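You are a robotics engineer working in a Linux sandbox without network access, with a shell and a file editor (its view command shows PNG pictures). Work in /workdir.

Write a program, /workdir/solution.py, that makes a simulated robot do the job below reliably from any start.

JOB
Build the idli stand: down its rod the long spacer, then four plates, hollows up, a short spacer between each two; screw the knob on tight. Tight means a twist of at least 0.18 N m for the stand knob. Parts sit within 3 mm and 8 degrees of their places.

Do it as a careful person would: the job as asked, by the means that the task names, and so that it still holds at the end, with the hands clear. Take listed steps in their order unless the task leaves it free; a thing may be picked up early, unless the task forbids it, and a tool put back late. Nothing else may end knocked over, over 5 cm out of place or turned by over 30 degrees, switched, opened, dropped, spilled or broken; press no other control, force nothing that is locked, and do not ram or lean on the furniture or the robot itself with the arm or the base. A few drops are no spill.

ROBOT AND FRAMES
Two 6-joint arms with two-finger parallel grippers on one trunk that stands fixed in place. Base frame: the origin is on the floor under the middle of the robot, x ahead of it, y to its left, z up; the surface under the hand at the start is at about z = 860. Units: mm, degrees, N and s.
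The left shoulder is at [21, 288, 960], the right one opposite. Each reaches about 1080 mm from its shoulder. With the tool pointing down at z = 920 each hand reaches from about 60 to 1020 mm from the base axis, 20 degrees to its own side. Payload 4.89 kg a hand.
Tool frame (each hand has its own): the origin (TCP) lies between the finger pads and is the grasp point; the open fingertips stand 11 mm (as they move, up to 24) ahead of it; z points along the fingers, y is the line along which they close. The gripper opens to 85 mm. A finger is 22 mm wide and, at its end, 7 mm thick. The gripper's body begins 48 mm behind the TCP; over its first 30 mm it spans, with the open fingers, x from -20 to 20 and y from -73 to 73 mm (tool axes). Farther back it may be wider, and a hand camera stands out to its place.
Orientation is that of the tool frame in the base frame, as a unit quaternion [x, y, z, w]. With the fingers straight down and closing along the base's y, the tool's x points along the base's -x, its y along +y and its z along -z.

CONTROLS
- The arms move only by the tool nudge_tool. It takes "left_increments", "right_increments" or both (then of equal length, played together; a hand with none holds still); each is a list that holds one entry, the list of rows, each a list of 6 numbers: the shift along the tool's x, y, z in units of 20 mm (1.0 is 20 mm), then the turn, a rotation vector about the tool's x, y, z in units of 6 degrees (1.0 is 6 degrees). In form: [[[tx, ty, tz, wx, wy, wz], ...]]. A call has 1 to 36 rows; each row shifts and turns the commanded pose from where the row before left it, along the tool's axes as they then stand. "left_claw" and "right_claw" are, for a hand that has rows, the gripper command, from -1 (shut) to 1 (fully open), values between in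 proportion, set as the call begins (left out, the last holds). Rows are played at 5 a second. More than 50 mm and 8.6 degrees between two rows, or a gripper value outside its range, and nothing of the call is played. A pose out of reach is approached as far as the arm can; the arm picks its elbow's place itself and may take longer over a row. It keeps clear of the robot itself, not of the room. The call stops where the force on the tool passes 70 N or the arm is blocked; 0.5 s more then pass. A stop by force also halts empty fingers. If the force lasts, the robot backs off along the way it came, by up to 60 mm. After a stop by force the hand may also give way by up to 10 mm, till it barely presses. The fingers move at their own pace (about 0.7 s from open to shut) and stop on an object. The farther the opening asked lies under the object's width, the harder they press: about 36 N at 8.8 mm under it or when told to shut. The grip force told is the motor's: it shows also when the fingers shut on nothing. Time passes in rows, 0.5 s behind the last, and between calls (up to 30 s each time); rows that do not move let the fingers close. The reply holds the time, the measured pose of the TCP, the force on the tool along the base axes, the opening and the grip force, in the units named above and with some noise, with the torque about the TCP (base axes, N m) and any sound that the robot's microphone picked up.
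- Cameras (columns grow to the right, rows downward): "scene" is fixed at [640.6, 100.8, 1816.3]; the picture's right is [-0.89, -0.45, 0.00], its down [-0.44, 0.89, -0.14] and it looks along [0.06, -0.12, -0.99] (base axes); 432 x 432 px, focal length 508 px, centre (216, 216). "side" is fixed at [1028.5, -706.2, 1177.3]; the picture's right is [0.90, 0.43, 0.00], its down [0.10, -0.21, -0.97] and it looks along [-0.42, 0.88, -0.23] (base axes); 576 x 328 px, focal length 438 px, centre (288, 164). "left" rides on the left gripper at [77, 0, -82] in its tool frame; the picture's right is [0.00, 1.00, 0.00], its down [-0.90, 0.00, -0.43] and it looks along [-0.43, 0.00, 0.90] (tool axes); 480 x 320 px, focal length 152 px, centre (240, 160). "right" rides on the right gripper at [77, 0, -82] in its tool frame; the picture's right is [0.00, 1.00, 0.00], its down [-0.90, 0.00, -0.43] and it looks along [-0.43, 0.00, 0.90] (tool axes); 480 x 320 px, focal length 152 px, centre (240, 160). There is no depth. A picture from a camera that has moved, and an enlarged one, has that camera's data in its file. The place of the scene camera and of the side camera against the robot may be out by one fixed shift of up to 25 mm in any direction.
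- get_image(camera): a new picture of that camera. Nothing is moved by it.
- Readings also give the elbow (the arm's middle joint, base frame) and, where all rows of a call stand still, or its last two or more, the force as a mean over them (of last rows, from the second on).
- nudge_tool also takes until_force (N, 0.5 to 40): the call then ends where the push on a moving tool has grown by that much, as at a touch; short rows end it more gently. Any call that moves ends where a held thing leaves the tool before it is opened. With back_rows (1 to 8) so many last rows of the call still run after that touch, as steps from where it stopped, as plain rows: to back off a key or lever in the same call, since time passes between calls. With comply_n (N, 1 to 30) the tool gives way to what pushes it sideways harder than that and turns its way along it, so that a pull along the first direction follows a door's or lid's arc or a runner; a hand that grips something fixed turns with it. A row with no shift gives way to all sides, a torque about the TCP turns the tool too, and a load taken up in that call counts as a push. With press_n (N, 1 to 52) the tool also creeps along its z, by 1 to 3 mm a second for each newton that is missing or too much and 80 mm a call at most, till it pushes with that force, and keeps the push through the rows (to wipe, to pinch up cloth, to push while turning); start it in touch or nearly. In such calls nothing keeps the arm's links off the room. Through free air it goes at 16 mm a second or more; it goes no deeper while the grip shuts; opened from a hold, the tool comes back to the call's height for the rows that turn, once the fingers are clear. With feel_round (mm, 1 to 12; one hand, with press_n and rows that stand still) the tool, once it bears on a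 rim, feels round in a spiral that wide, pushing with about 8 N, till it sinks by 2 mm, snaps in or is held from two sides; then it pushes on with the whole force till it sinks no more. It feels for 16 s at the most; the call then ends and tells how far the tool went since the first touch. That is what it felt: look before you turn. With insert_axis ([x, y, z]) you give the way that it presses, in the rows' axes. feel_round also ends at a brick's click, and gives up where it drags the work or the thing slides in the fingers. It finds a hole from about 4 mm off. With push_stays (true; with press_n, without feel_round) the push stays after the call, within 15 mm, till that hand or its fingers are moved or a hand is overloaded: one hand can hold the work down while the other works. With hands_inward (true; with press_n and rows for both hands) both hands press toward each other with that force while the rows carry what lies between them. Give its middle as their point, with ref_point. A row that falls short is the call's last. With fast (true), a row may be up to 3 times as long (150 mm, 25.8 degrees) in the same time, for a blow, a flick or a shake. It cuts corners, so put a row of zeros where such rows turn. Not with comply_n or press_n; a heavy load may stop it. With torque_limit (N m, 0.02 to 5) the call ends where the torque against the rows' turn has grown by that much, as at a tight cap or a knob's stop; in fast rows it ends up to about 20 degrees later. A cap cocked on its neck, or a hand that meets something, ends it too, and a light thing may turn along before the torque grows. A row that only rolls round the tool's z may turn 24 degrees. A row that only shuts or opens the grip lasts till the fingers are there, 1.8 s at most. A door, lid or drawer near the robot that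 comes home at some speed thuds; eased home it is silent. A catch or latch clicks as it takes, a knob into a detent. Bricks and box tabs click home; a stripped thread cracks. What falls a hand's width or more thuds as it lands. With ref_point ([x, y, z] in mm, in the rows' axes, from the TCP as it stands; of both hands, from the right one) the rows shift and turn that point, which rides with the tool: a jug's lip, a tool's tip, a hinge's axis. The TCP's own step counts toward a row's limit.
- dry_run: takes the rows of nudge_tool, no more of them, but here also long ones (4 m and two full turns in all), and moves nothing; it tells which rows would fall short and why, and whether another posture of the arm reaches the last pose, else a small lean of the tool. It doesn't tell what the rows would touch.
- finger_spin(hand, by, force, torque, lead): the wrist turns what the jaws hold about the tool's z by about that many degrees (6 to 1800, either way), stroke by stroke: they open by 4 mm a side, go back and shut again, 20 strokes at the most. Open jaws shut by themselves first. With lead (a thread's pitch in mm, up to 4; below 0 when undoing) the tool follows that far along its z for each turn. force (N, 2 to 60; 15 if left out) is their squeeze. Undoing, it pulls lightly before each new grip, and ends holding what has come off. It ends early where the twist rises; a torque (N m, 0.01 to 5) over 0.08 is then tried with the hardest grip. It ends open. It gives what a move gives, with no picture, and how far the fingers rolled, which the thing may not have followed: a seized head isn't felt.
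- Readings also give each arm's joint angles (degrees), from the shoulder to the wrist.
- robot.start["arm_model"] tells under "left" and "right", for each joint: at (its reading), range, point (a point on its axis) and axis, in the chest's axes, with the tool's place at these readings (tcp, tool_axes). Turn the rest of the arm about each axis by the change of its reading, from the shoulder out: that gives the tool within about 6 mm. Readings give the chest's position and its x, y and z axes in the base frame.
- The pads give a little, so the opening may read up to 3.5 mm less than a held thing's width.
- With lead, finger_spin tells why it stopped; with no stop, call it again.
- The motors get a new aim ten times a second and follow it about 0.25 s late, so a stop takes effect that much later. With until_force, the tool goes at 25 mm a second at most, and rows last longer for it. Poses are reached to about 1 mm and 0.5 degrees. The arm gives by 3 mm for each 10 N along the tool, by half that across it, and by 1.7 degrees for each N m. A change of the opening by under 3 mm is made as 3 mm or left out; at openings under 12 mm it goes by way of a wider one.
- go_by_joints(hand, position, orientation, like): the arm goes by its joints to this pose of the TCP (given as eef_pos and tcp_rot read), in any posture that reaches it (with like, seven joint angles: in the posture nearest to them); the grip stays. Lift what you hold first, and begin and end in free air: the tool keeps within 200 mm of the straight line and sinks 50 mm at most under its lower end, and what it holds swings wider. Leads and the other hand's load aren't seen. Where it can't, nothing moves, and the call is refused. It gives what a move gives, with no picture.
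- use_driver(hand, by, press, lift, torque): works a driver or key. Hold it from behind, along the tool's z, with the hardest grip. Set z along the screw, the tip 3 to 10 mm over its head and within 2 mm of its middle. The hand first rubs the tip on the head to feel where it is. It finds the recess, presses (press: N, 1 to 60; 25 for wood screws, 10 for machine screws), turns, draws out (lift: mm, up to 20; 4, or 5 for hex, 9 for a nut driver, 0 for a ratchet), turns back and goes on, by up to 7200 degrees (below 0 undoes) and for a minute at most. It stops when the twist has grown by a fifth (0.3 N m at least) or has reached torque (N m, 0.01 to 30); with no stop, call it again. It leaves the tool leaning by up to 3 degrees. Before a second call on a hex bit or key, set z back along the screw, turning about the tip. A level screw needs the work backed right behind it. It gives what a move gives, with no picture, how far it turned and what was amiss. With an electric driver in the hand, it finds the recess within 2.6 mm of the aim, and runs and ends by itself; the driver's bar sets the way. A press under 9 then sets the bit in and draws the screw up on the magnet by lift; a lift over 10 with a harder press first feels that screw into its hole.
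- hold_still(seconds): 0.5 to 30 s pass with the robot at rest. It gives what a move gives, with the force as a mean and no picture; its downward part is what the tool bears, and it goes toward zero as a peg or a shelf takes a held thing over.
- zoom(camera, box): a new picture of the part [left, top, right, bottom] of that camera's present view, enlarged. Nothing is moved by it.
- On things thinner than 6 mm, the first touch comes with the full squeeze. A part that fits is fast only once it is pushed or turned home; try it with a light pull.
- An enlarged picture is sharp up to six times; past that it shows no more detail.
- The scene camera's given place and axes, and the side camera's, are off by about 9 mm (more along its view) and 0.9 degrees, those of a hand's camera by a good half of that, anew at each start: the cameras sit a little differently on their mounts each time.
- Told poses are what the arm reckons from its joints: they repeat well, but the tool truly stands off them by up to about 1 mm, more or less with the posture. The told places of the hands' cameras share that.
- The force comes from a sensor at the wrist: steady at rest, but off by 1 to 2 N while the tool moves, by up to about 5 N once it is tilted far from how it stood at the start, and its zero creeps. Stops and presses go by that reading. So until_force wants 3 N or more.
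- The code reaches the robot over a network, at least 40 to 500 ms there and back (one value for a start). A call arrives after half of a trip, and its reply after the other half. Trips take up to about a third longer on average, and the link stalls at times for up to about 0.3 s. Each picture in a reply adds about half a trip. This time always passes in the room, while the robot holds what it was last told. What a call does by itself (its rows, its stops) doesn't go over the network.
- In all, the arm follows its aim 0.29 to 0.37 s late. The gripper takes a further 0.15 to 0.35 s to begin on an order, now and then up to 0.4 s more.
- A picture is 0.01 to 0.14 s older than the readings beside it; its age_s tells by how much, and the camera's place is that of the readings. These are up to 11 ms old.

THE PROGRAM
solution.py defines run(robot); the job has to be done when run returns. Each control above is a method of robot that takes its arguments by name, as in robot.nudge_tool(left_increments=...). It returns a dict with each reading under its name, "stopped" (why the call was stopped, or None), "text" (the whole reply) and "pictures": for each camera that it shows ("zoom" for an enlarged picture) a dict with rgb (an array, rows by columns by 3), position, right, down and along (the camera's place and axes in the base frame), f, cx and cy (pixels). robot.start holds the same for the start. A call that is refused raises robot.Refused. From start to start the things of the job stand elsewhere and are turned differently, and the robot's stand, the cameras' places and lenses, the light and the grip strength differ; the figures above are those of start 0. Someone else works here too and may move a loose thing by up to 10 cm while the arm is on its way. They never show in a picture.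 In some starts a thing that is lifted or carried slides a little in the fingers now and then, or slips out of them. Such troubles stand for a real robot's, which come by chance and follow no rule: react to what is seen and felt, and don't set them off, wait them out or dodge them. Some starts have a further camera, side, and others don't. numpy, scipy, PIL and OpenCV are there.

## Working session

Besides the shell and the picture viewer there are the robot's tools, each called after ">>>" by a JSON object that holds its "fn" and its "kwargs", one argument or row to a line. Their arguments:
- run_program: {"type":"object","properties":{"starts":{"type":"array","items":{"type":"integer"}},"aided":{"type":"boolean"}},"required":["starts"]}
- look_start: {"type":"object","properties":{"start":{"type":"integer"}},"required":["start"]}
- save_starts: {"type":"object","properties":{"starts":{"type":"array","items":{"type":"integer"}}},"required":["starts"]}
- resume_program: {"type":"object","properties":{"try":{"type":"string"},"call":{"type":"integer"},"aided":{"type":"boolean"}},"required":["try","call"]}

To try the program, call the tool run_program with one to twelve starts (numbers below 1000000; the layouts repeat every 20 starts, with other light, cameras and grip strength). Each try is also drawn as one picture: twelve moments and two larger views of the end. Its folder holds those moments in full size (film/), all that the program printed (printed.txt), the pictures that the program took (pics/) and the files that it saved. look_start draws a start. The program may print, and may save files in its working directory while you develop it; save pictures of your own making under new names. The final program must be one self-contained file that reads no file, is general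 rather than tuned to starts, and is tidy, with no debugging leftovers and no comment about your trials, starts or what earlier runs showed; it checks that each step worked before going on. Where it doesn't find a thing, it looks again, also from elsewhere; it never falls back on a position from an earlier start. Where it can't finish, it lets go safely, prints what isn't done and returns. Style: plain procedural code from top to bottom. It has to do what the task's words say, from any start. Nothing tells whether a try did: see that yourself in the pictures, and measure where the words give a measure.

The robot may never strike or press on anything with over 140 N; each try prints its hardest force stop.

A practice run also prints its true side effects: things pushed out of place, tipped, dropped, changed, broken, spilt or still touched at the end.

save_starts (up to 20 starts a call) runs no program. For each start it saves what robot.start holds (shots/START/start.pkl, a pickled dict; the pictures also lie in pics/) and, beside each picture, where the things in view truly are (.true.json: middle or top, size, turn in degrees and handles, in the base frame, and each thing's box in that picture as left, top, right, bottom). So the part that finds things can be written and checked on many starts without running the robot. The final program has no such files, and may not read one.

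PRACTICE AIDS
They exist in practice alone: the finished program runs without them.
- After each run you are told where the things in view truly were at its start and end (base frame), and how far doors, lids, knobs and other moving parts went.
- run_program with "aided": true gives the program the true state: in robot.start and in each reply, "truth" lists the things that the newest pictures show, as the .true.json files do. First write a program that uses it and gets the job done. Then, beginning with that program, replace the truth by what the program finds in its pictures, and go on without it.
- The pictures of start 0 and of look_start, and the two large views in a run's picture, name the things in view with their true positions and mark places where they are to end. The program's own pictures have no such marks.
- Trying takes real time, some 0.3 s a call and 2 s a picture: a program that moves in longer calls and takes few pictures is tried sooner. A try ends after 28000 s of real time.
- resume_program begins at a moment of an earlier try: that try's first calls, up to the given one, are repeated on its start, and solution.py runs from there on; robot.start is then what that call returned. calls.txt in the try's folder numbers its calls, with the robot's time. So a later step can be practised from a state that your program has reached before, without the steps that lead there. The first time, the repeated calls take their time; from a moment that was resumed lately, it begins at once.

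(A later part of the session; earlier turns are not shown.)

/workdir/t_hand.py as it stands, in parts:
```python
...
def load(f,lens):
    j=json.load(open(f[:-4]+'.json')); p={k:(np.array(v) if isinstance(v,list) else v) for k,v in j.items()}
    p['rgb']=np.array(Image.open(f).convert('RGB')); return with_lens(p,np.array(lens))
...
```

>>> {"fn": "run_program", "kwargs": {
  "starts": [455,459,440,441,442,443,444,445,446,447,448,449]
}}

```text
start 455: the program ran to its end; ended at 1041 s after 477 calls; force stops 0; side effects: none; picture: runs/055_start455/film.png
truly, at the start (base frame, mm): long spacer middle [605.0, -72.0, 881.0], turned 11.0 degrees; idli plate middle [600.0, 175.0, 880.0], turned -90.0 degrees; short spacer middle [565.0, -150.0, 875.0], turned -90.0 degrees; idli plate middle [750.0, 175.0, 880.0], turned -65.0 degrees; short spacer middle [565.0, -210.0, 875.0], turned -90.0 degrees; idli plate middle [750.0, 0.0, 880.0], turned -40.0 degrees; short spacer middle [565.0, -90.0, 875.0], turned -90.0 degrees; idli plate middle [750.0, -175.0, 880.0], turned -15.0 degrees; stand knob middle [474.0, -255.0, 874.0], turned -30.0 degrees; coconut half middle [590.0, -440.0, 885.0], turned -90.0 degrees; coconut scraper crank middle [810.0, -377.0, 970.0], turned to 0.0 degrees (shut 0.0, open 360.0); peanut meal bowl middle [550.0, -540.0, 879.0], turned -90.0 degrees; idli stand foot middle [600.0, 0.0, 944.0], turned -90.0 degrees; blue parts board middle [675.0, 0.0, 864.0], turned -90.0 degrees; rolling pin middle [700.0, 335.0, 879.0], turned -90.0 degrees
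truly, at the end (base frame, mm): long spacer middle [602.0, -1.0, 893.0], turned 33.0 degrees; idli plate middle [602.0, -1.0, 940.0], turned -103.0 degrees; short spacer middle [602.0, -1.0, 959.0], turned -66.0 degrees; idli plate middle [602.0, -1.0, 970.0], turned -103.0 degrees; short spacer middle [602.0, -1.0, 989.0], turned -19.0 degrees; idli plate middle [602.0, -1.0, 910.0], turned -16.0 degrees; short spacer middle [602.0, -1.0, 929.0], turned -106.0 degrees; idli plate middle [602.0, -1.0, 1000.0], turned 18.0 degrees; stand knob middle [602.0, -1.0, 1026.0], turned -174.0 degrees; coconut half middle [590.0, -440.0, 885.0], turned -90.0 degrees; peanut meal bowl middle [550.0, -540.0, 879.0], turned -90.0 degrees; round rolling board middle [635.0, 500.0, 877.0], turned -90.0 degrees; oil bowl middle [550.0, 675.0, 880.0], turned -90.0 degrees
truly, parts that move: coconut scraper crank turns from 0 (shut) to 360 (open) degrees: 0 at the start, 0 to 0 on the way, 0 at the end; coffee mill crank turns from 0 (shut) to 360 (open) degrees: 0 at the start, 0 to 0 on the way, 0 at the end; lime press lever turns from 0 (shut) to 100 (open) degrees: 100 at the start, 100 to 100 on the way, 100 at the end; third top prep drawer slides from 0 (shut) to 290 (open) mm: 0 at the start, 0 to 0 on the way, 0 at the end; puri press lid turns from 0 (shut) to 100 (open) degrees: 100 at the start, 100 to 100 on the way, 100 at the end
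The stand is built; its knob took a twist of 0.32 N m.

start 459: the program ran to its end; ended at 1398 s after 530 calls; force stops 0; side effects: none; picture: runs/055_start459/film.png
truly, at the start (base frame, mm): long spacer middle [725.0, -90.0, 881.0], turned -90.0 degrees; idli plate middle [700.0, 175.0, 880.0], turned -90.0 degrees; short spacer middle [664.0, -140.0, 875.0], turned 98.0 degrees; idli plate middle [850.0, 175.0, 880.0], turned -65.0 degrees; short spacer middle [683.0, -196.0, 875.0], turned 164.0 degrees; idli plate middle [850.0, 0.0, 880.0], turned -40.0 degrees; short spacer middle [665.0, -90.0, 875.0], turned -90.0 degrees; idli plate middle [850.0, -175.0, 880.0], turned -15.0 degrees; stand knob middle [612.0, -40.0, 874.0], turned 130.0 degrees; coconut half middle [690.0, -440.0, 885.0], turned -90.0 degrees; idli stand foot middle [700.0, 0.0, 944.0], turned -90.0 degrees; peanut meal bowl middle [650.0, -540.0, 879.0], turned -90.0 degrees
truly, at the end (base frame, mm): long spacer middle [701.0, -1.0, 893.0], turned -72.0 degrees; idli plate middle [701.0, -1.0, 940.0], turned -94.0 degrees; short spacer middle [701.0, -1.0, 959.0], turned 123.0 degrees; idli plate middle [701.0, -1.0, 1000.0], turned -41.0 degrees; short spacer middle [701.0, -1.0, 989.0], turned 159.0 degrees; idli plate middle [701.0, -1.0, 910.0], turned -21.0 degrees; short spacer middle [701.0, -1.0, 929.0], turned -102.0 degrees; idli plate middle [701.0, -1.0, 970.0], turned -40.0 degrees; stand knob middle [701.0, -1.0, 1026.0], turned 155.0 degrees; peanut meal bowl middle [650.0, -540.0, 879.0], turned -90.0 degrees; coconut half middle [690.0, -440.0, 885.0], turned -90.0 degrees
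truly, parts that move: coconut scraper crank turns from 0 (shut) to 360 (open) degrees: 0 at the start, 0 to 0 on the way, 0 at the end; lime press lever turns from 0 (shut) to 100 (open) degrees: 100 at the start, 100 to 100 on the way, 100 at the end; coffee mill crank turns from 0 (shut) to 360 (open) degrees: 0 at the start, 0 to 0 on the way, 0 at the end
The stand is built; its knob took a twist of 0.32 N m.

start 440: the program ran to its end; ended at 2364 s after 1021 calls; force stops 0; side effects: none; picture: runs/055_start440/film.png
truly, at the start (base frame, mm): long spacer middle [775.0, -40.0, 881.0], turned -90.0 degrees; idli plate middle [750.0, 225.0, 880.0], turned -90.0 degrees; short spacer middle [732.0, -90.0, 875.0], turned -52.0 degrees; idli plate middle [907.0, 229.0, 880.0], turned -177.0 degrees; short spacer middle [723.0, -152.0, 875.0], turned -132.0 degrees; idli plate middle [900.0, 50.0, 880.0], turned -40.0 degrees; short spacer middle [722.0, -26.0, 875.0], turned -104.0 degrees; idli plate middle [900.0, -125.0, 880.0], turned -15.0 degrees; stand knob middle [730.0, -201.0, 882.0], turned 51.0 degrees; coconut half middle [740.0, -390.0, 885.0], turned -90.0 degrees; idli stand foot middle [750.0, 50.0, 944.0], turned -90.0 degrees; peanut meal bowl middle [700.0, -490.0, 879.0], turned -90.0 degrees
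truly, at the end (base frame, mm): long spacer middle [750.0, 50.0, 893.0], turned 129.0 degrees; idli plate middle [750.0, 51.0, 940.0], turned 101.0 degrees; short spacer middle [749.0, 51.0, 959.0], turned 146.0 degrees; idli plate middle [750.0, 51.0, 1000.0], turned 54.0 degrees; short spacer middle [750.0, 51.0, 989.0], turned -13.0 degrees; idli plate middle [749.0, 50.0, 910.0], turned -172.0 degrees; short spacer middle [750.0, 51.0, 929.0], turned 100.0 degrees; idli plate middle [749.0, 50.0, 970.0], turned 179.0 degrees; stand knob middle [749.0, 50.0, 1026.0], turned -90.0 degrees; peanut meal bowl middle [700.0, -490.0, 879.0], turned -90.0 degrees
truly, parts that move: coconut scraper crank turns from 0 (shut) to 360 (open) degrees: 0 at the start, 0 to 0 on the way, 0 at the end; lime press lever turns from 0 (shut) to 100 (open) degrees: 100 at the start, 100 to 100 on the way, 100 at the end; coffee mill crank turns from 0 (shut) to 360 (open) degrees: 0 at the start, 0 to 0 on the way, 0 at the end
The stand is built; its knob took a twist of 0.30 N m.

start 441: the program ran to its end; ended at 1257 s after 484 calls; force stops 0; side effects: none; picture: runs/055_start441/film.png
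truly, at the start (base frame, mm): long spacer middle [775.0, -40.0, 881.0], turned -90.0 degrees; idli plate middle [750.0, 225.0, 880.0], turned -90.0 degrees; short spacer middle [712.0, -92.0, 875.0], turned 83.0 degrees; idli plate middle [900.0, 225.0, 880.0], turned -65.0 degrees; short spacer middle [715.0, -160.0, 875.0], turned -90.0 degrees; idli plate middle [900.0, 50.0, 880.0], turned -40.0 degrees; short spacer middle [698.0, -32.0, 875.0], turned -14.0 degrees; idli plate middle [900.0, -125.0, 880.0], turned -15.0 degrees; stand knob middle [755.0, -162.0, 882.0], turned 169.0 degrees; coconut half middle [740.0, -390.0, 885.0], turned -90.0 degrees; idli stand foot middle [750.0, 50.0, 944.0], turned -90.0 degrees
truly, at the end (base frame, mm): long spacer middle [751.0, 51.0, 893.0], turned -75.0 degrees; idli plate middle [750.0, 51.0, 940.0], turned -101.0 degrees; short spacer middle [751.0, 51.0, 959.0], turned 57.0 degrees; idli plate middle [751.0, 51.0, 970.0], turned -55.0 degrees; short spacer middle [751.0, 51.0, 989.0], turned -106.0 degrees; idli plate middle [750.0, 51.0, 910.0], turned -25.0 degrees; short spacer middle [750.0, 51.0, 929.0], turned 0.0 degrees; idli plate middle [751.0, 51.0, 1000.0], turned -22.0 degrees; stand knob middle [750.0, 51.0, 1026.0], turned 175.0 degrees; peanut meal bowl middle [700.0, -490.0, 879.0], turned -90.0 degrees
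truly, parts that move: third top prep drawer slides from 0 (shut) to 290 (open) mm: 0 at the start, 0 to 0 on the way, 0 at the end; coconut scraper crank turns from 0 (shut) to 360 (open) degrees: 0 at the start, 0 to 0 on the way, 0 at the end; second top prep drawer slides from 0 (shut) to 290 (open) mm: 0 at the start, 0 to 0 on the way, 0 at the end; lime press lever turns from 0 (shut) to 100 (open) degrees: 100 at the start, 100 to 100 on the way, 100 at the end; coffee mill crank turns from 0 (shut) to 360 (open) degrees: 0 at the start, 0 to 0 on the way, 0 at the end; puri press lid turns from 0 (shut) to 100 (open) degrees: 100 at the start, 100 to 100 on the way, 100 at the end
The stand is built; its knob took a twist of 0.30 N m.

start 442: the program ran to its end; ended at 1522 s after 601 calls; force stops 0; side effects: none; picture: runs/055_start442/film.png
truly, at the start (base frame, mm): long spacer middle [675.0, -90.0, 881.0], turned -90.0 degrees; idli plate middle [650.0, 175.0, 880.0], turned -90.0 degrees; short spacer middle [615.0, -150.0, 875.0], turned -90.0 degrees; idli plate middle [819.0, 205.0, 880.0], turned -172.0 degrees; short spacer middle [615.0, -210.0, 875.0], turned -90.0 degrees; idli plate middle [800.0, 0.0, 880.0], turned -40.0 degrees; short spacer middle [615.0, -90.0, 875.0], turned -90.0 degrees; idli plate middle [800.0, -175.0, 880.0], turned -15.0 degrees; stand knob middle [659.0, -208.0, 882.0], turned -4.0 degrees; idli stand foot middle [650.0, 0.0, 944.0], turned -90.0 degrees; blue parts board middle [725.0, 0.0, 864.0], turned -90.0 degrees; coconut half middle [640.0, -440.0, 885.0], turned -90.0 degrees; rolling pin middle [750.0, 335.0, 879.0], turned -90.0 degrees; peanut meal bowl middle [600.0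, -540.0, 879.0], turned -90.0 degrees
truly, at the end (base frame, mm): long spacer middle [651.0, 0.0, 893.0], turned -74.0 degrees; idli plate middle [651.0, 0.0, 940.0], turned -107.0 degrees; short spacer middle [651.0, 0.0, 959.0], turned -62.0 degrees; idli plate middle [651.0, 0.0, 1000.0], turned 149.0 degrees; short spacer middle [651.0, 0.0, 989.0], turned -92.0 degrees; idli plate middle [651.0, 0.0, 910.0], turned -25.0 degrees; short spacer middle [651.0, 0.0, 929.0], turned -107.0 degrees; idli plate middle [651.0, 0.0, 970.0], turned -3.0 degrees; stand knob middle [650.0, 0.0, 1026.0], turned -96.0 degrees; peanut meal bowl middle [600.0, -540.0, 879.0], turned -90.0 degrees; coconut half middle [640.0, -440.0, 885.0], turned -90.0 degrees; round rolling board middle [685.0, 500.0, 877.0], turned -90.0 degrees; oil bowl middle [600.0, 675.0, 880.0], turned -90.0 degrees
truly, parts that move: coconut scraper crank turns from 0 (shut) to 360 (open) degrees: 0 at the start, 0 to 0 on the way, 0 at the end; coffee mill crank turns from 0 (shut) to 360 (open) degrees: 0 at the start, 0 to 0 on the way, 0 at the end; lime press lever turns from 0 (shut) to 100 (open) degrees: 100 at the start, 100 to 100 on the way, 100 at the end; puri press lid turns from 0 (shut) to 100 (open) degrees: 100 at the start, 100 to 100 on the way, 100 at the end
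The stand is built; its knob took a twist of 0.32 N m.

start 443: the program ran to its end; ended at 1148 s after 493 calls; force stops 0; side effects: none; picture: runs/055_start443/film.png
truly, at the start (base frame, mm): long spacer middle [725.0, 10.0, 881.0], turned -90.0 degrees; idli plate middle [700.0, 275.0, 880.0], turned -90.0 degrees; short spacer middle [665.0, -50.0, 875.0], turned -90.0 degrees; idli plate middle [850.0, 275.0, 880.0], turned -65.0 degrees; short spacer middle [673.0, -106.0, 875.0], turned -63.0 degrees; idli plate middle [850.0, 100.0, 880.0], turned -40.0 degrees; short spacer middle [665.0, 10.0, 875.0], turned -90.0 degrees; idli plate middle [850.0, -75.0, 880.0], turned -15.0 degrees; stand knob middle [636.0, -211.0, 874.0], turned 166.0 degrees; idli stand foot middle [700.0, 100.0, 944.0], turned -90.0 degrees; blue parts board middle [775.0, 100.0, 864.0], turned -90.0 degrees; coconut half middle [690.0, -340.0, 885.0], turned -90.0 degrees; peanut meal bowl middle [650.0, -440.0, 879.0], turned -90.0 degrees; rolling pin middle [800.0, 435.0, 879.0], turned -90.0 degrees; coconut scraper crank middle [910.0, -277.0, 970.0], turned to 0.0 degrees (shut 0.0, open 360.0)
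truly, at the end (base frame, mm): long spacer middle [701.0, 99.0, 893.0], turned -95.0 degrees; idli plate middle [701.0, 100.0, 940.0], turned -178.0 degrees; short spacer middle [701.0, 100.0, 959.0], turned -113.0 degrees; idli plate middle [701.0, 99.0, 970.0], turned -44.0 degrees; short spacer middle [701.0, 100.0, 989.0], turned -68.0 degrees; idli plate middle [701.0, 99.0, 910.0], turned -77.0 degrees; short spacer middle [701.0, 100.0, 929.0], turned -85.0 degrees; idli plate middle [701.0, 100.0, 1000.0], turned 4.0 degrees; stand knob middle [701.0, 99.0, 1026.0], turned -6.0 degrees; peanut meal bowl middle [650.0, -440.0, 879.0], turned -90.0 degrees; coconut half middle [690.0, -340.0, 885.0], turned -90.0 degrees
truly, parts that move: coconut scraper crank turns from 0 (shut) to 360 (open) degrees: 0 at the start, 0 to 0 on the way, 0 at the end; lime press lever turns from 0 (shut) to 100 (open) degrees: 100 at the start, 100 to 100 on the way, 100 at the end; coffee mill crank turns from 0 (shut) to 360 (open) degrees: 0 at the start, 0 to 0 on the way, 0 at the end; puri press lid turns from 0 (shut) to 100 (open) degrees: 100 at the start, 100 to 100 on the way, 100 at the end
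The stand is built; its knob took a twist of 0.31 N m.

start 444: the program ran to its end; ended at 1513 s after 616 calls; force stops 0; side effects: none; picture: runs/055_start444/film.png
truly, at the start (base frame, mm): long spacer middle [625.0, -90.0, 881.0], turned -90.0 degrees; idli plate middle [600.0, 175.0, 880.0], turned -90.0 degrees; short spacer middle [565.0, -150.0, 875.0], turned -90.0 degrees; idli plate middle [750.0, 175.0, 880.0], turned -65.0 degrees; short spacer middle [583.0, -210.0, 875.0], turned -94.0 degrees; idli plate middle [750.0, 0.0, 880.0], turned -40.0 degrees; short spacer middle [565.0, -90.0, 875.0], turned -90.0 degrees; idli plate middle [750.0, -175.0, 880.0], turned -15.0 degrees; stand knob middle [469.0, -142.0, 874.0], turned 166.0 degrees; coconut half middle [590.0, -440.0, 885.0], turned -90.0 degrees; peanut meal bowl middle [550.0, -540.0, 879.0], turned -90.0 degrees; coconut scraper crank middle [810.0, -377.0, 970.0], turned to 0.0 degrees (shut 0.0, open 360.0); spice box lid middle [650.0, -730.0, 932.0], turned -90.0 degrees; round spice box middle [650.0, -730.0, 888.0], turned -90.0 degrees; idli stand foot middle [600.0, 0.0, 944.0], turned -90.0 degrees
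truly, at the end (base frame, mm): long spacer middle [601.0, 0.0, 893.0], turned -67.0 degrees; idli plate middle [601.0, 0.0, 940.0], turned -85.0 degrees; short spacer middle [601.0, 0.0, 959.0], turned -116.0 degrees; idli plate middle [601.0, 0.0, 1000.0], turned -96.0 degrees; short spacer middle [601.0, 0.0, 989.0], turned 0.0 degrees; idli plate middle [601.0, -1.0, 910.0], turned -6.0 degrees; short spacer middle [601.0, 0.0, 929.0], turned -66.0 degrees; idli plate middle [601.0, 0.0, 970.0], turned 10.0 degrees; stand knob middle [601.0, 0.0, 1026.0], turned 13.0 degrees; coconut half middle [590.0, -440.0, 885.0], turned -90.0 degrees; peanut meal bowl middle [550.0, -540.0, 879.0], turned -90.0 degrees; round rolling board middle [635.0, 500.0, 877.0], turned -90.0 degrees; oil bowl middle [550.0, 675.0, 880.0], turned -90.0 degrees
truly, parts that move: coconut scraper crank turns from 0 (shut) to 360 (open) degrees: 0 at the start, 0 to 0 on the way, 0 at the end; coffee mill crank turns from 0 (shut) to 360 (open) degrees: 0 at the start, 0 to 0 on the way, 0 at the end; second top prep drawer slides from 0 (shut) to 290 (open) mm: 0 at the start, 0 to 0 on the way, 0 at the end; lime press lever turns from 0 (shut) to 100 (open) degrees: 100 at the start, 100 to 100 on the way, 100 at the end; third top prep drawer slides from 0 (shut) to 290 (open) mm: 0 at the start, 0 to 0 on the way, 0 at the end; puri press lid turns from 0 (shut) to 100 (open) degrees: 100 at the start, 100 to 100 on the way, 100 at the end
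The stand is built; its knob took a twist of 0.31 N m.

start 445: the program ran to its end; ended at 872 s after 417 calls; force stops 0; side effects: none; picture: runs/055_start445/film.png
truly, at the start (base frame, mm): long spacer middle [625.0, 110.0, 881.0], turned -90.0 degrees; idli plate middle [600.0, 375.0, 880.0], turned -90.0 degrees; short spacer middle [565.0, 50.0, 875.0], turned -90.0 degrees; idli plate middle [760.0, 410.0, 880.0], turned -7.0 degrees; short spacer middle [582.0, 1.0, 875.0], turned -5.0 degrees; idli plate middle [750.0, 200.0, 880.0], turned -40.0 degrees; short spacer middle [565.0, 110.0, 875.0], turned -90.0 degrees; idli plate middle [768.0, 11.0, 880.0], turned 91.0 degrees; stand knob middle [626.0, -57.0, 882.0], turned 119.0 degrees; idli stand foot middle [600.0, 200.0, 944.0], turned -90.0 degrees; coconut half middle [590.0, -240.0, 885.0], turned -90.0 degrees; blue parts board middle [675.0, 200.0, 864.0], turned -90.0 degrees; rolling pin middle [700.0, 535.0, 879.0], turned -90.0 degrees; peanut meal bowl middle [550.0, -340.0, 879.0], turned -90.0 degrees; coconut scraper crank middle [810.0, -177.0, 970.0], turned to 0.0 degrees (shut 0.0, open 360.0)
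truly, at the end (base frame, mm): long spacer middle [601.0, 200.0, 893.0], turned 8.0 degrees; idli plate middle [601.0, 200.0, 940.0], turned -92.0 degrees; short spacer middle [601.0, 200.0, 959.0], turned 100.0 degrees; idli plate middle [601.0, 200.0, 1000.0], turned -57.0 degrees; short spacer middle [601.0, 200.0, 989.0], turned -4.0 degrees; idli plate middle [601.0, 200.0, 910.0], turned -49.0 degrees; short spacer middle [601.0, 200.0, 929.0], turned 121.0 degrees; idli plate middle [601.0, 200.0, 970.0], turned 124.0 degrees; stand knob middle [601.0, 200.0, 1026.0], turned 111.0 degrees; peanut meal bowl middle [550.0, -340.0, 879.0], turned -90.0 degrees; spice box lid middle [650.0, -530.0, 932.0], turned -90.0 degrees; round spice box middle [650.0, -530.0, 888.0], turned -90.0 degrees; coconut half middle [590.0, -240.0, 885.0], turned -90.0 degrees; rolling pin middle [700.0, 535.0, 879.0], turned -90.0 degrees
truly, parts that move: coconut scraper crank turns from 0 (shut) to 360 (open) degrees: 0 at the start, 0 to 0 on the way, 0 at the end; lime press lever turns from 0 (shut) to 100 (open) degrees: 100 at the start, 100 to 100 on the way, 100 at the end; coffee mill crank turns from 0 (shut) to 360 (open) degrees: 0 at the start, 0 to 0 on the way, 0 at the end; puri press lid turns from 0 (shut) to 100 (open) degrees: 100 at the start, 100 to 100 on the way, 100 at the end
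The stand is built; its knob took a twist of 0.31 N m.

start 446: the program ran to its end; ended at 1136 s after 443 calls; force stops 0; side effects: none; picture: runs/055_start446/film.png
truly, at the start (base frame, mm): long spacer middle [725.0, 10.0, 881.0], turned -90.0 degrees; idli plate middle [700.0, 275.0, 880.0], turned -90.0 degrees; short spacer middle [665.0, -50.0, 875.0], turned -90.0 degrees; idli plate middle [850.0, 275.0, 880.0], turned -65.0 degrees; short spacer middle [665.0, -110.0, 875.0], turned -90.0 degrees; idli plate middle [850.0, 100.0, 880.0], turned -40.0 degrees; short spacer middle [665.0, 10.0, 875.0], turned -90.0 degrees; idli plate middle [850.0, -75.0, 880.0], turned -15.0 degrees; stand knob middle [736.0, -58.0, 882.0], turned -92.0 degrees; coconut half middle [690.0, -340.0, 885.0], turned -90.0 degrees; idli stand foot middle [700.0, 100.0, 944.0], turned -90.0 degrees; peanut meal bowl middle [650.0, -440.0, 879.0], turned -90.0 degrees; coconut scraper crank middle [910.0, -277.0, 970.0], turned to 0.0 degrees (shut 0.0, open 360.0); blue parts board middle [775.0, 100.0, 864.0], turned -90.0 degrees
truly, at the end (base frame, mm): long spacer middle [701.0, 98.0, 893.0], turned -91.0 degrees; idli plate middle [701.0, 99.0, 940.0], turned -98.0 degrees; short spacer middle [700.0, 99.0, 959.0], turned -111.0 degrees; idli plate middle [700.0, 99.0, 1000.0], turned -107.0 degrees; short spacer middle [700.0, 99.0, 989.0], turned -86.0 degrees; idli plate middle [700.0, 99.0, 910.0], turned -74.0 degrees; short spacer middle [700.0, 99.0, 929.0], turned -99.0 degrees; idli plate middle [700.0, 99.0, 970.0], turned 24.0 degrees; stand knob middle [700.0, 99.0, 1026.0], turned -114.0 degrees; peanut meal bowl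 middle [650.0, -440.0, 879.0], turned -90.0 degrees; coconut half middle [690.0, -340.0, 885.0], turned -90.0 degrees
truly, parts that move: coconut scraper crank turns from 0 (shut) to 360 (open) degrees: 0 at the start, 0 to 0 on the way, 0 at the end; coffee mill crank turns from 0 (shut) to 360 (open) degrees: 0 at the start, 0 to 0 on the way, 0 at the end
The stand is built; its knob took a twist of 0.31 N m.

start 447: the program ran to its end; ended at 1808 s after 797 calls; force stops 0; side effects: none; picture: runs/055_start447/film.png
truly, at the start (base frame, mm): long spacer middle [725.0, 10.0, 881.0], turned -90.0 degrees; idli plate middle [700.0, 275.0, 880.0], turned -90.0 degrees; short spacer middle [650.0, -64.0, 875.0], turned 167.0 degrees; idli plate middle [850.0, 275.0, 880.0], turned -65.0 degrees; short spacer middle [647.0, -97.0, 875.0], turned 82.0 degrees; idli plate middle [850.0, 100.0, 880.0], turned -40.0 degrees; short spacer middle [665.0, 10.0, 875.0], turned -90.0 degrees; idli plate middle [850.0, -75.0, 880.0], turned -15.0 degrees; stand knob middle [614.0, 45.0, 874.0], turned 67.0 degrees; coconut half middle [690.0, -340.0, 885.0], turned -90.0 degrees; peanut meal bowl middle [650.0, -440.0, 879.0], turned -90.0 degrees; idli stand foot middle [700.0, 100.0, 944.0], turned -90.0 degrees
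truly, at the end (base frame, mm): long spacer middle [701.0, 99.0, 893.0], turned -77.0 degrees; idli plate middle [702.0, 99.0, 940.0], turned -92.0 degrees; short spacer middle [701.0, 99.0, 929.0], turned 175.0 degrees; idli plate middle [702.0, 99.0, 1000.0], turned 56.0 degrees; short spacer middle [702.0, 99.0, 959.0], turned 88.0 degrees; idli plate middle [702.0, 99.0, 910.0], turned -75.0 degrees; short spacer middle [702.0, 99.0, 989.0], turned 26.0 degrees; idli plate middle [702.0, 99.0, 970.0], turned -30.0 degrees; stand knob middle [701.0, 99.0, 1026.0], turned 76.0 degrees; peanut meal bowl middle [650.0, -440.0, 879.0], turned -90.0 degrees; coconut half middle [690.0, -340.0, 885.0], turned -90.0 degrees
truly, parts that move: third top prep drawer slides from 0 (shut) to 290 (open) mm: 0 at the start, 0 to 0 on the way, 0 at the end; coconut scraper crank turns from 0 (shut) to 360 (open) degrees: 0 at the start, 0 to 0 on the way, 0 at the end; lime press lever turns from 0 (shut) to 100 (open) degrees: 100 at the start, 100 to 100 on the way, 100 at the end; second top prep drawer slides from 0 (shut) to 290 (open) mm: 0 at the start, 0 to 0 on the way, 0 at the end; coffee mill crank turns from 0 (shut) to 360 (open) degrees: 0 at the start, 0 to 0 on the way, 0 at the end; puri press lid turns from 0 (shut) to 100 (open) degrees: 100 at the start, 100 to 100 on the way, 100 at the end; third middle prep drawer slides from 0 (shut) to 290 (open) mm: 0 at the start, 0 to 0 on the way, 0 at the end
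The stand is built; its knob took a twist of 0.30 N m.

start 448: the program ran to its end; ended at 1229 s after 524 calls; force stops 0; side effects: none; picture: runs/055_start448/film.png
truly, at the start (base frame, mm): long spacer middle [675.0, -40.0, 881.0], turned -90.0 degrees; idli plate middle [650.0, 225.0, 880.0], turned -90.0 degrees; short spacer middle [615.0, -100.0, 875.0], turned -90.0 degrees; idli plate middle [800.0, 225.0, 880.0], turned -65.0 degrees; short spacer middle [597.0, -157.0, 875.0], turned 118.0 degrees; idli plate middle [800.0, 50.0, 880.0], turned -40.0 degrees; short spacer middle [604.0, -52.0, 875.0], turned 19.0 degrees; idli plate middle [800.0, -125.0, 880.0], turned -15.0 degrees; stand knob middle [647.0, -199.0, 882.0], turned -42.0 degrees; idli stand foot middle [650.0, 50.0, 944.0], turned -90.0 degrees; coconut half middle [640.0, -390.0, 885.0], turned -90.0 degrees; peanut meal bowl middle [600.0, -490.0, 879.0], turned -90.0 degrees; blue parts board middle [725.0, 50.0, 864.0], turned -90.0 degrees; coconut scraper crank middle [860.0, -327.0, 970.0], turned to 0.0 degrees (shut 0.0, open 360.0); rolling pin middle [750.0, 385.0, 879.0], turned -90.0 degrees
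truly, at the end (base frame, mm): idli plate middle [651.0, 51.0, 940.0], turned -95.0 degrees; short spacer middle [650.0, 51.0, 959.0], turned -40.0 degrees; idli plate middle [651.0, 51.0, 970.0], turned -86.0 degrees; short spacer middle [650.0, 52.0, 989.0], turned 118.0 degrees; idli plate middle [651.0, 51.0, 910.0], turned 10.0 degrees; short spacer middle [650.0, 51.0, 929.0], turned 38.0 degrees; idli plate middle [651.0, 52.0, 1000.0], turned 24.0 degrees; stand knob middle [650.0, 51.0, 1026.0], turned -124.0 degrees; peanut meal bowl middle [600.0, -490.0, 879.0], turned -90.0 degrees; coconut half middle [640.0, -390.0, 885.0], turned -90.0 degrees; round rolling board middle [685.0, 550.0, 877.0], turned -90.0 degrees
truly, parts that move: coconut scraper crank turns from 0 (shut) to 360 (open) degrees: 0 at the start, 0 to 0 on the way, 0 at the end; lime press lever turns from 0 (shut) to 100 (open) degrees: 100 at the start, 100 to 100 on the way, 100 at the end; coffee mill crank turns from 0 (shut) to 360 (open) degrees: 0 at the start, 0 to 0 on the way, 0 at the end
The stand is built; its knob took a twist of 0.32 N m.

start 449: the program ran to its end; ended at 1190 s after 464 calls; force stops 0; side effects: none; picture: runs/055_start449/film.png
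truly, at the start (base frame, mm): long spacer middle [615.0, -38.0, 881.0], turned 110.0 degrees; idli plate middle [600.0, 225.0, 880.0], turned -90.0 degrees; short spacer middle [565.0, -100.0, 875.0], turned -90.0 degrees; idli plate middle [750.0, 225.0, 880.0], turned -65.0 degrees; short spacer middle [565.0, -160.0, 875.0], turned -90.0 degrees; idli plate middle [750.0, 50.0, 880.0], turned -40.0 degrees; short spacer middle [552.0, -34.0, 875.0], turned 115.0 degrees; idli plate middle [750.0, -125.0, 880.0], turned -15.0 degrees; stand knob middle [514.0, -137.0, 874.0], turned 8.0 degrees; coconut half middle [590.0, -390.0, 885.0], turned -90.0 degrees; idli stand foot middle [600.0, 50.0, 944.0], turned -90.0 degrees; peanut meal bowl middle [550.0, -490.0, 879.0], turned -90.0 degrees; blue parts board middle [675.0, 50.0, 864.0], turned -90.0 degrees; coconut scraper crank middle [810.0, -327.0, 970.0], turned to 0.0 degrees (shut 0.0, open 360.0)
truly, at the end (base frame, mm): long spacer middle [599.0, 48.0, 893.0], turned 119.0 degrees; idli plate middle [599.0, 48.0, 940.0], turned -106.0 degrees; idli plate middle [599.0, 48.0, 970.0], turned -108.0 degrees; idli plate middle [599.0, 48.0, 910.0], turned -40.0 degrees; short spacer middle [599.0, 48.0, 929.0], turned 116.0 degrees; idli plate middle [599.0, 49.0, 1000.0], turned 6.0 degrees; stand knob middle [599.0, 48.0, 1026.0], turned -6.0 degrees; peanut meal bowl middle [550.0, -490.0, 879.0], turned -90.0 degrees; coconut half middle [590.0, -390.0, 885.0], turned -90.0 degrees; round rolling board middle [635.0, 550.0, 877.0], turned -90.0 degrees; spice box lid middle [650.0, -680.0, 932.0], turned -90.0 degrees; rolling pin middle [700.0, 385.0, 879.0], turned -90.0 degrees
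truly, parts that move: coconut scraper crank turns from 0 (shut) to 360 (open) degrees: 0 at the start, 0 to 0 on the way, 0 at the end; coffee mill crank turns from 0 (shut) to 360 (open) degrees: 0 at the start, 0 to 0 on the way, 0 at the end
The stand is built; its knob took a twist of 0.33 N m.
```

```bash
cd /workdir; cmp solution.py runs/055_start449/solution.py && echo "solution.py = tested file"; grep -n -i "start [0-9]\|trial\|debug\|truth\|open(" solution.py
python3 - <<'E'
import glob,os,json,numpy as np
from PIL import Image,ImageDraw
rows=[]
for d in sorted(glob.glob('runs/055_start*')):
    fs=sorted([f for f in glob.glob(d+'/pics/*.png') if '/000_' not in f],key=lambda f:int(os.path.basename(f).split('_')[0]))
    z=[('zoom' in f) for f in fs]
    starts=[i for i in range(1,len(fs)) if not z[i] and z[i-1]]
    low=[i for i,f in enumerate(fs) if z[i] and json.load(open(f[:-4]+'.json'))['position'][2]<1130]
    print(d[-3:],'re-surveys at',[os.path.basename(fs[i]).split('_')[0] for i in starts],'approaches',len(low))
E
```

```text
solution.py = tested file
440 re-surveys at ['397', '486', '571', '650', '726', '809'] approaches 16
441 re-surveys at [] approaches 10
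442 re-surveys at ['492'] approaches 13
443 re-surveys at [] approaches 12
444 re-surveys at ['518'] approaches 15
445 re-surveys at [] approaches 9
446 re-surveys at [] approaches 10
447 re-surveys at ['234', '434'] approaches 14
448 re-surveys at ['290'] approaches 10
449 re-surveys at [] approaches 10
455 re-surveys at [] approaches 11
459 re-surveys at [] approaches 11
```

View /workdir/runs/055_start440/film.png

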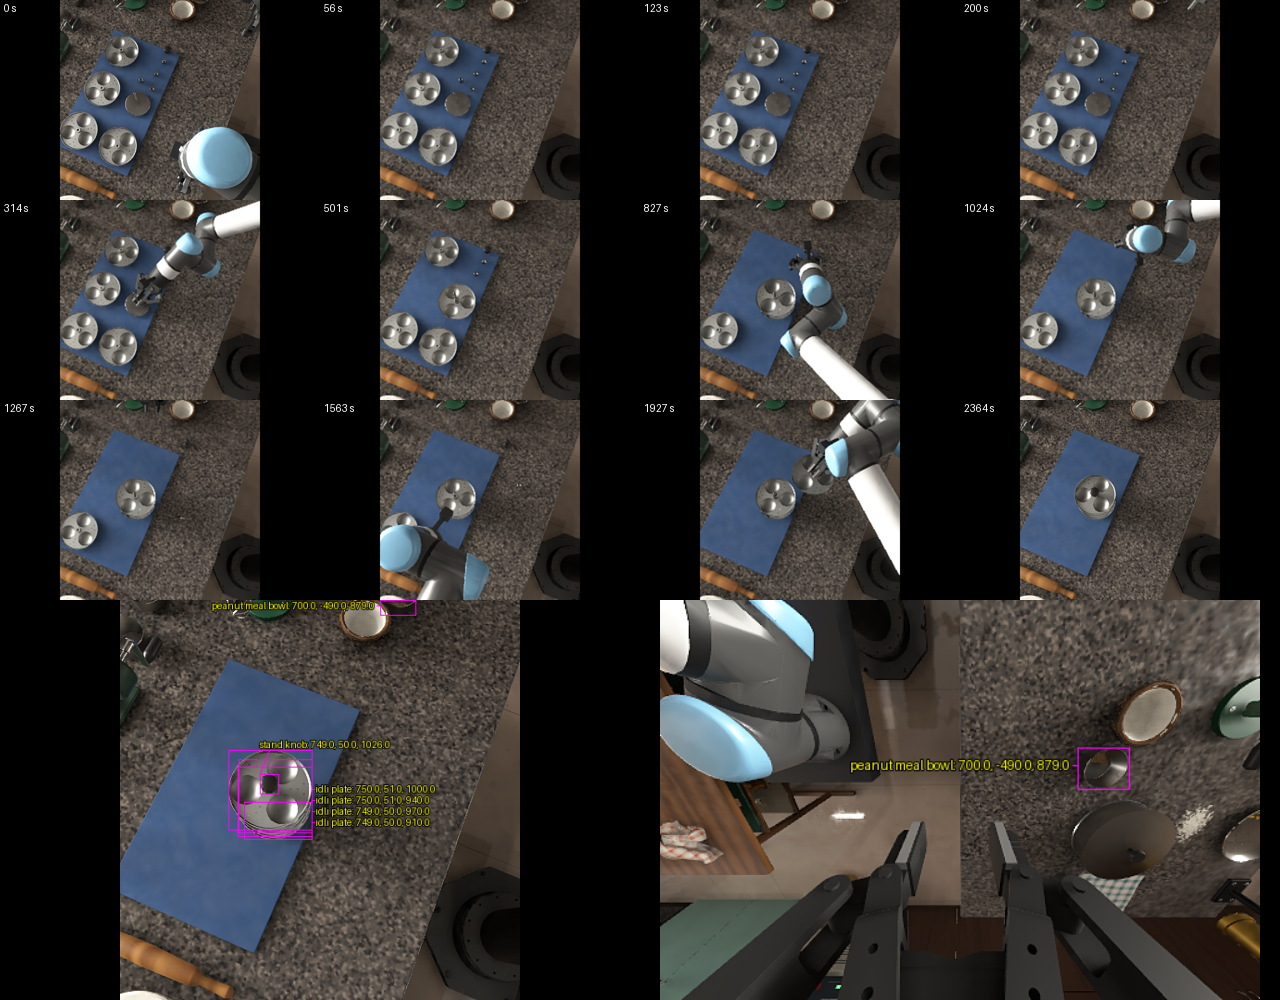

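View /workdir/runs/055_start449/film.png

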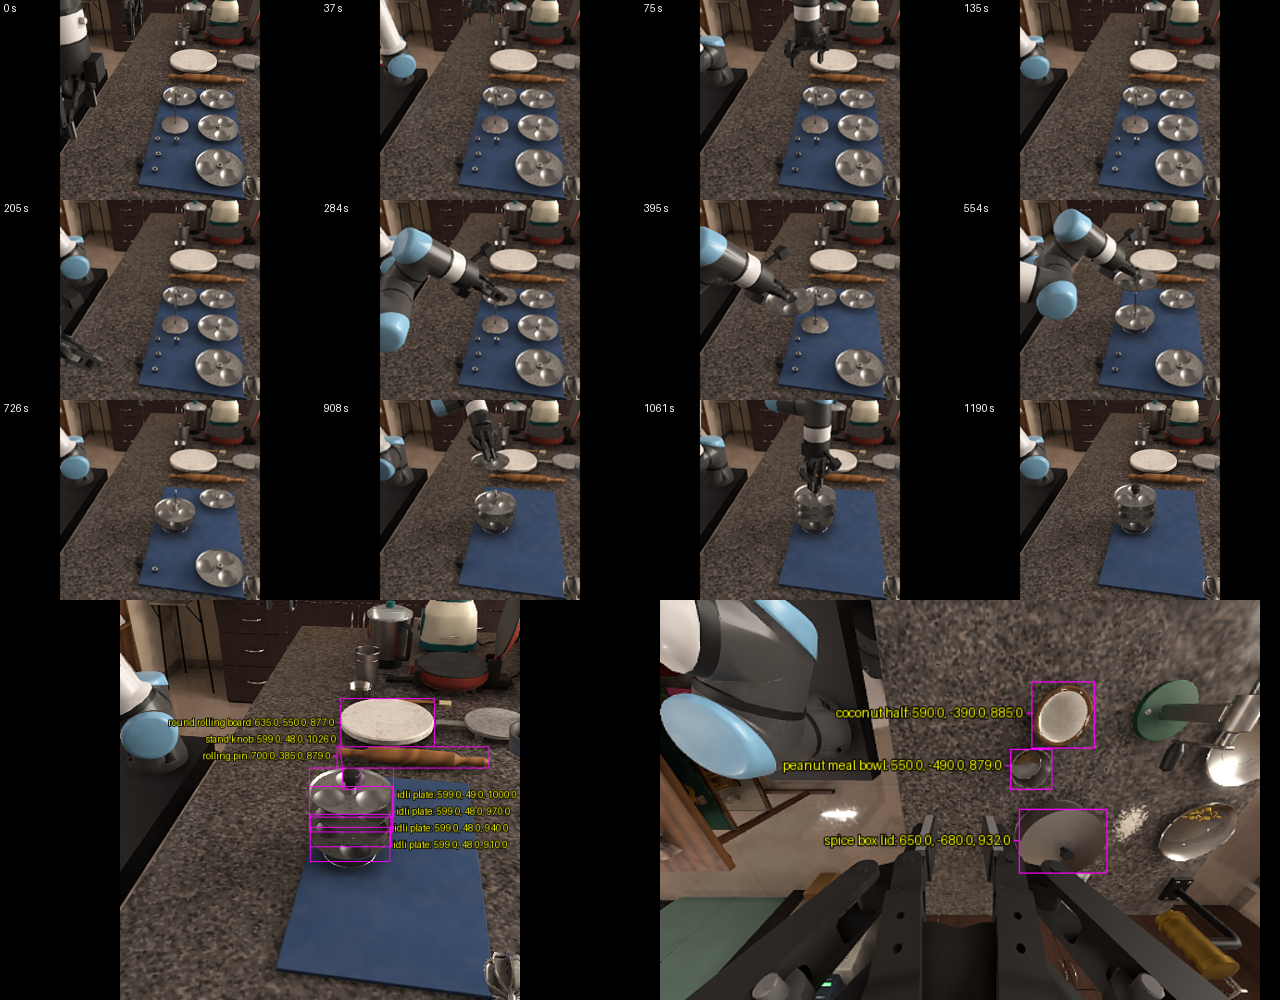

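```bash
cd /workdir; python3 - <<'E'
import glob,os,json
from PIL import Image,ImageDraw
runs=sorted(glob.glob('runs/055_start*')); W,H=96,72
im=Image.new('RGB',(W*16+34,H*len(runs)))
for r,d in enumerate(runs):
    fs=sorted(glob.glob(d+'/pics/*zoom.png'),key=lambda f:int(os.path.basename(f).split('_')[0]))
    low=[f for f in fs if json.load(open(f[:-4]+'.json'))['position'][2]<1130]
    ImageDraw.Draw(im).text((4,r*H+30),d[-3:],fill='yellow')
    for k,f in enumerate(low):
        p=Image.open(f).convert('RGB'); w,h=p.size
        im.paste(p.crop((w//2-h*2//3,0,w//2+h*2//3,h)).resize((W-2,H-2)),(34+k*W,r*H))
im.save('v/m.png')
E
```

```text
(no output)
```

View /workdir/v/m.png

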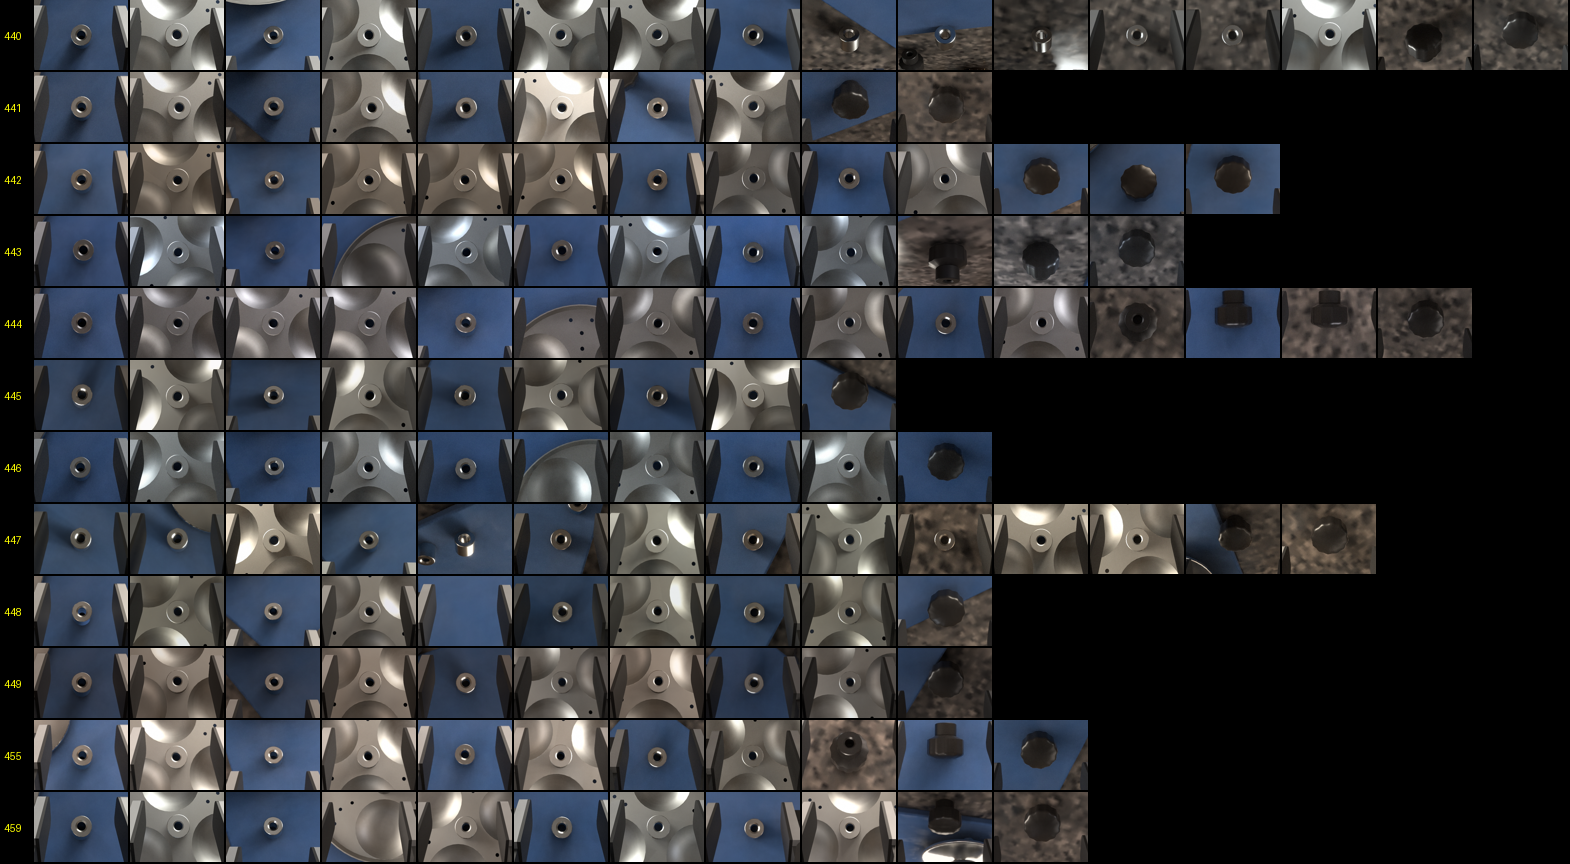

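```bash
cd /workdir && cmp solution.py final.py && echo same && wc -l solution.py && python3 -c "import ast;ast.parse(open('solution.py').read());print('parses')" && grep -nE "open\(|truth|pickle|imwrite|\.save\(|np\.load" solution.py; ls -dt */ | head; ls -lt --time-style=full-iso solution.py final.py
```

```text
same
1393 solution.py
parses
runs/
src_v10/
data/
__pycache__/
src_v9/
v/
src_v8/
src_v7/
src_v6/
src_v5/
-rw-r--r-- 1 agent agent 68296 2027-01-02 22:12:25.539567029 +0000 solution.py
-rw-r--r-- 1 agent agent 68296 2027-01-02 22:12:24.908575639 +0000 final.py
```

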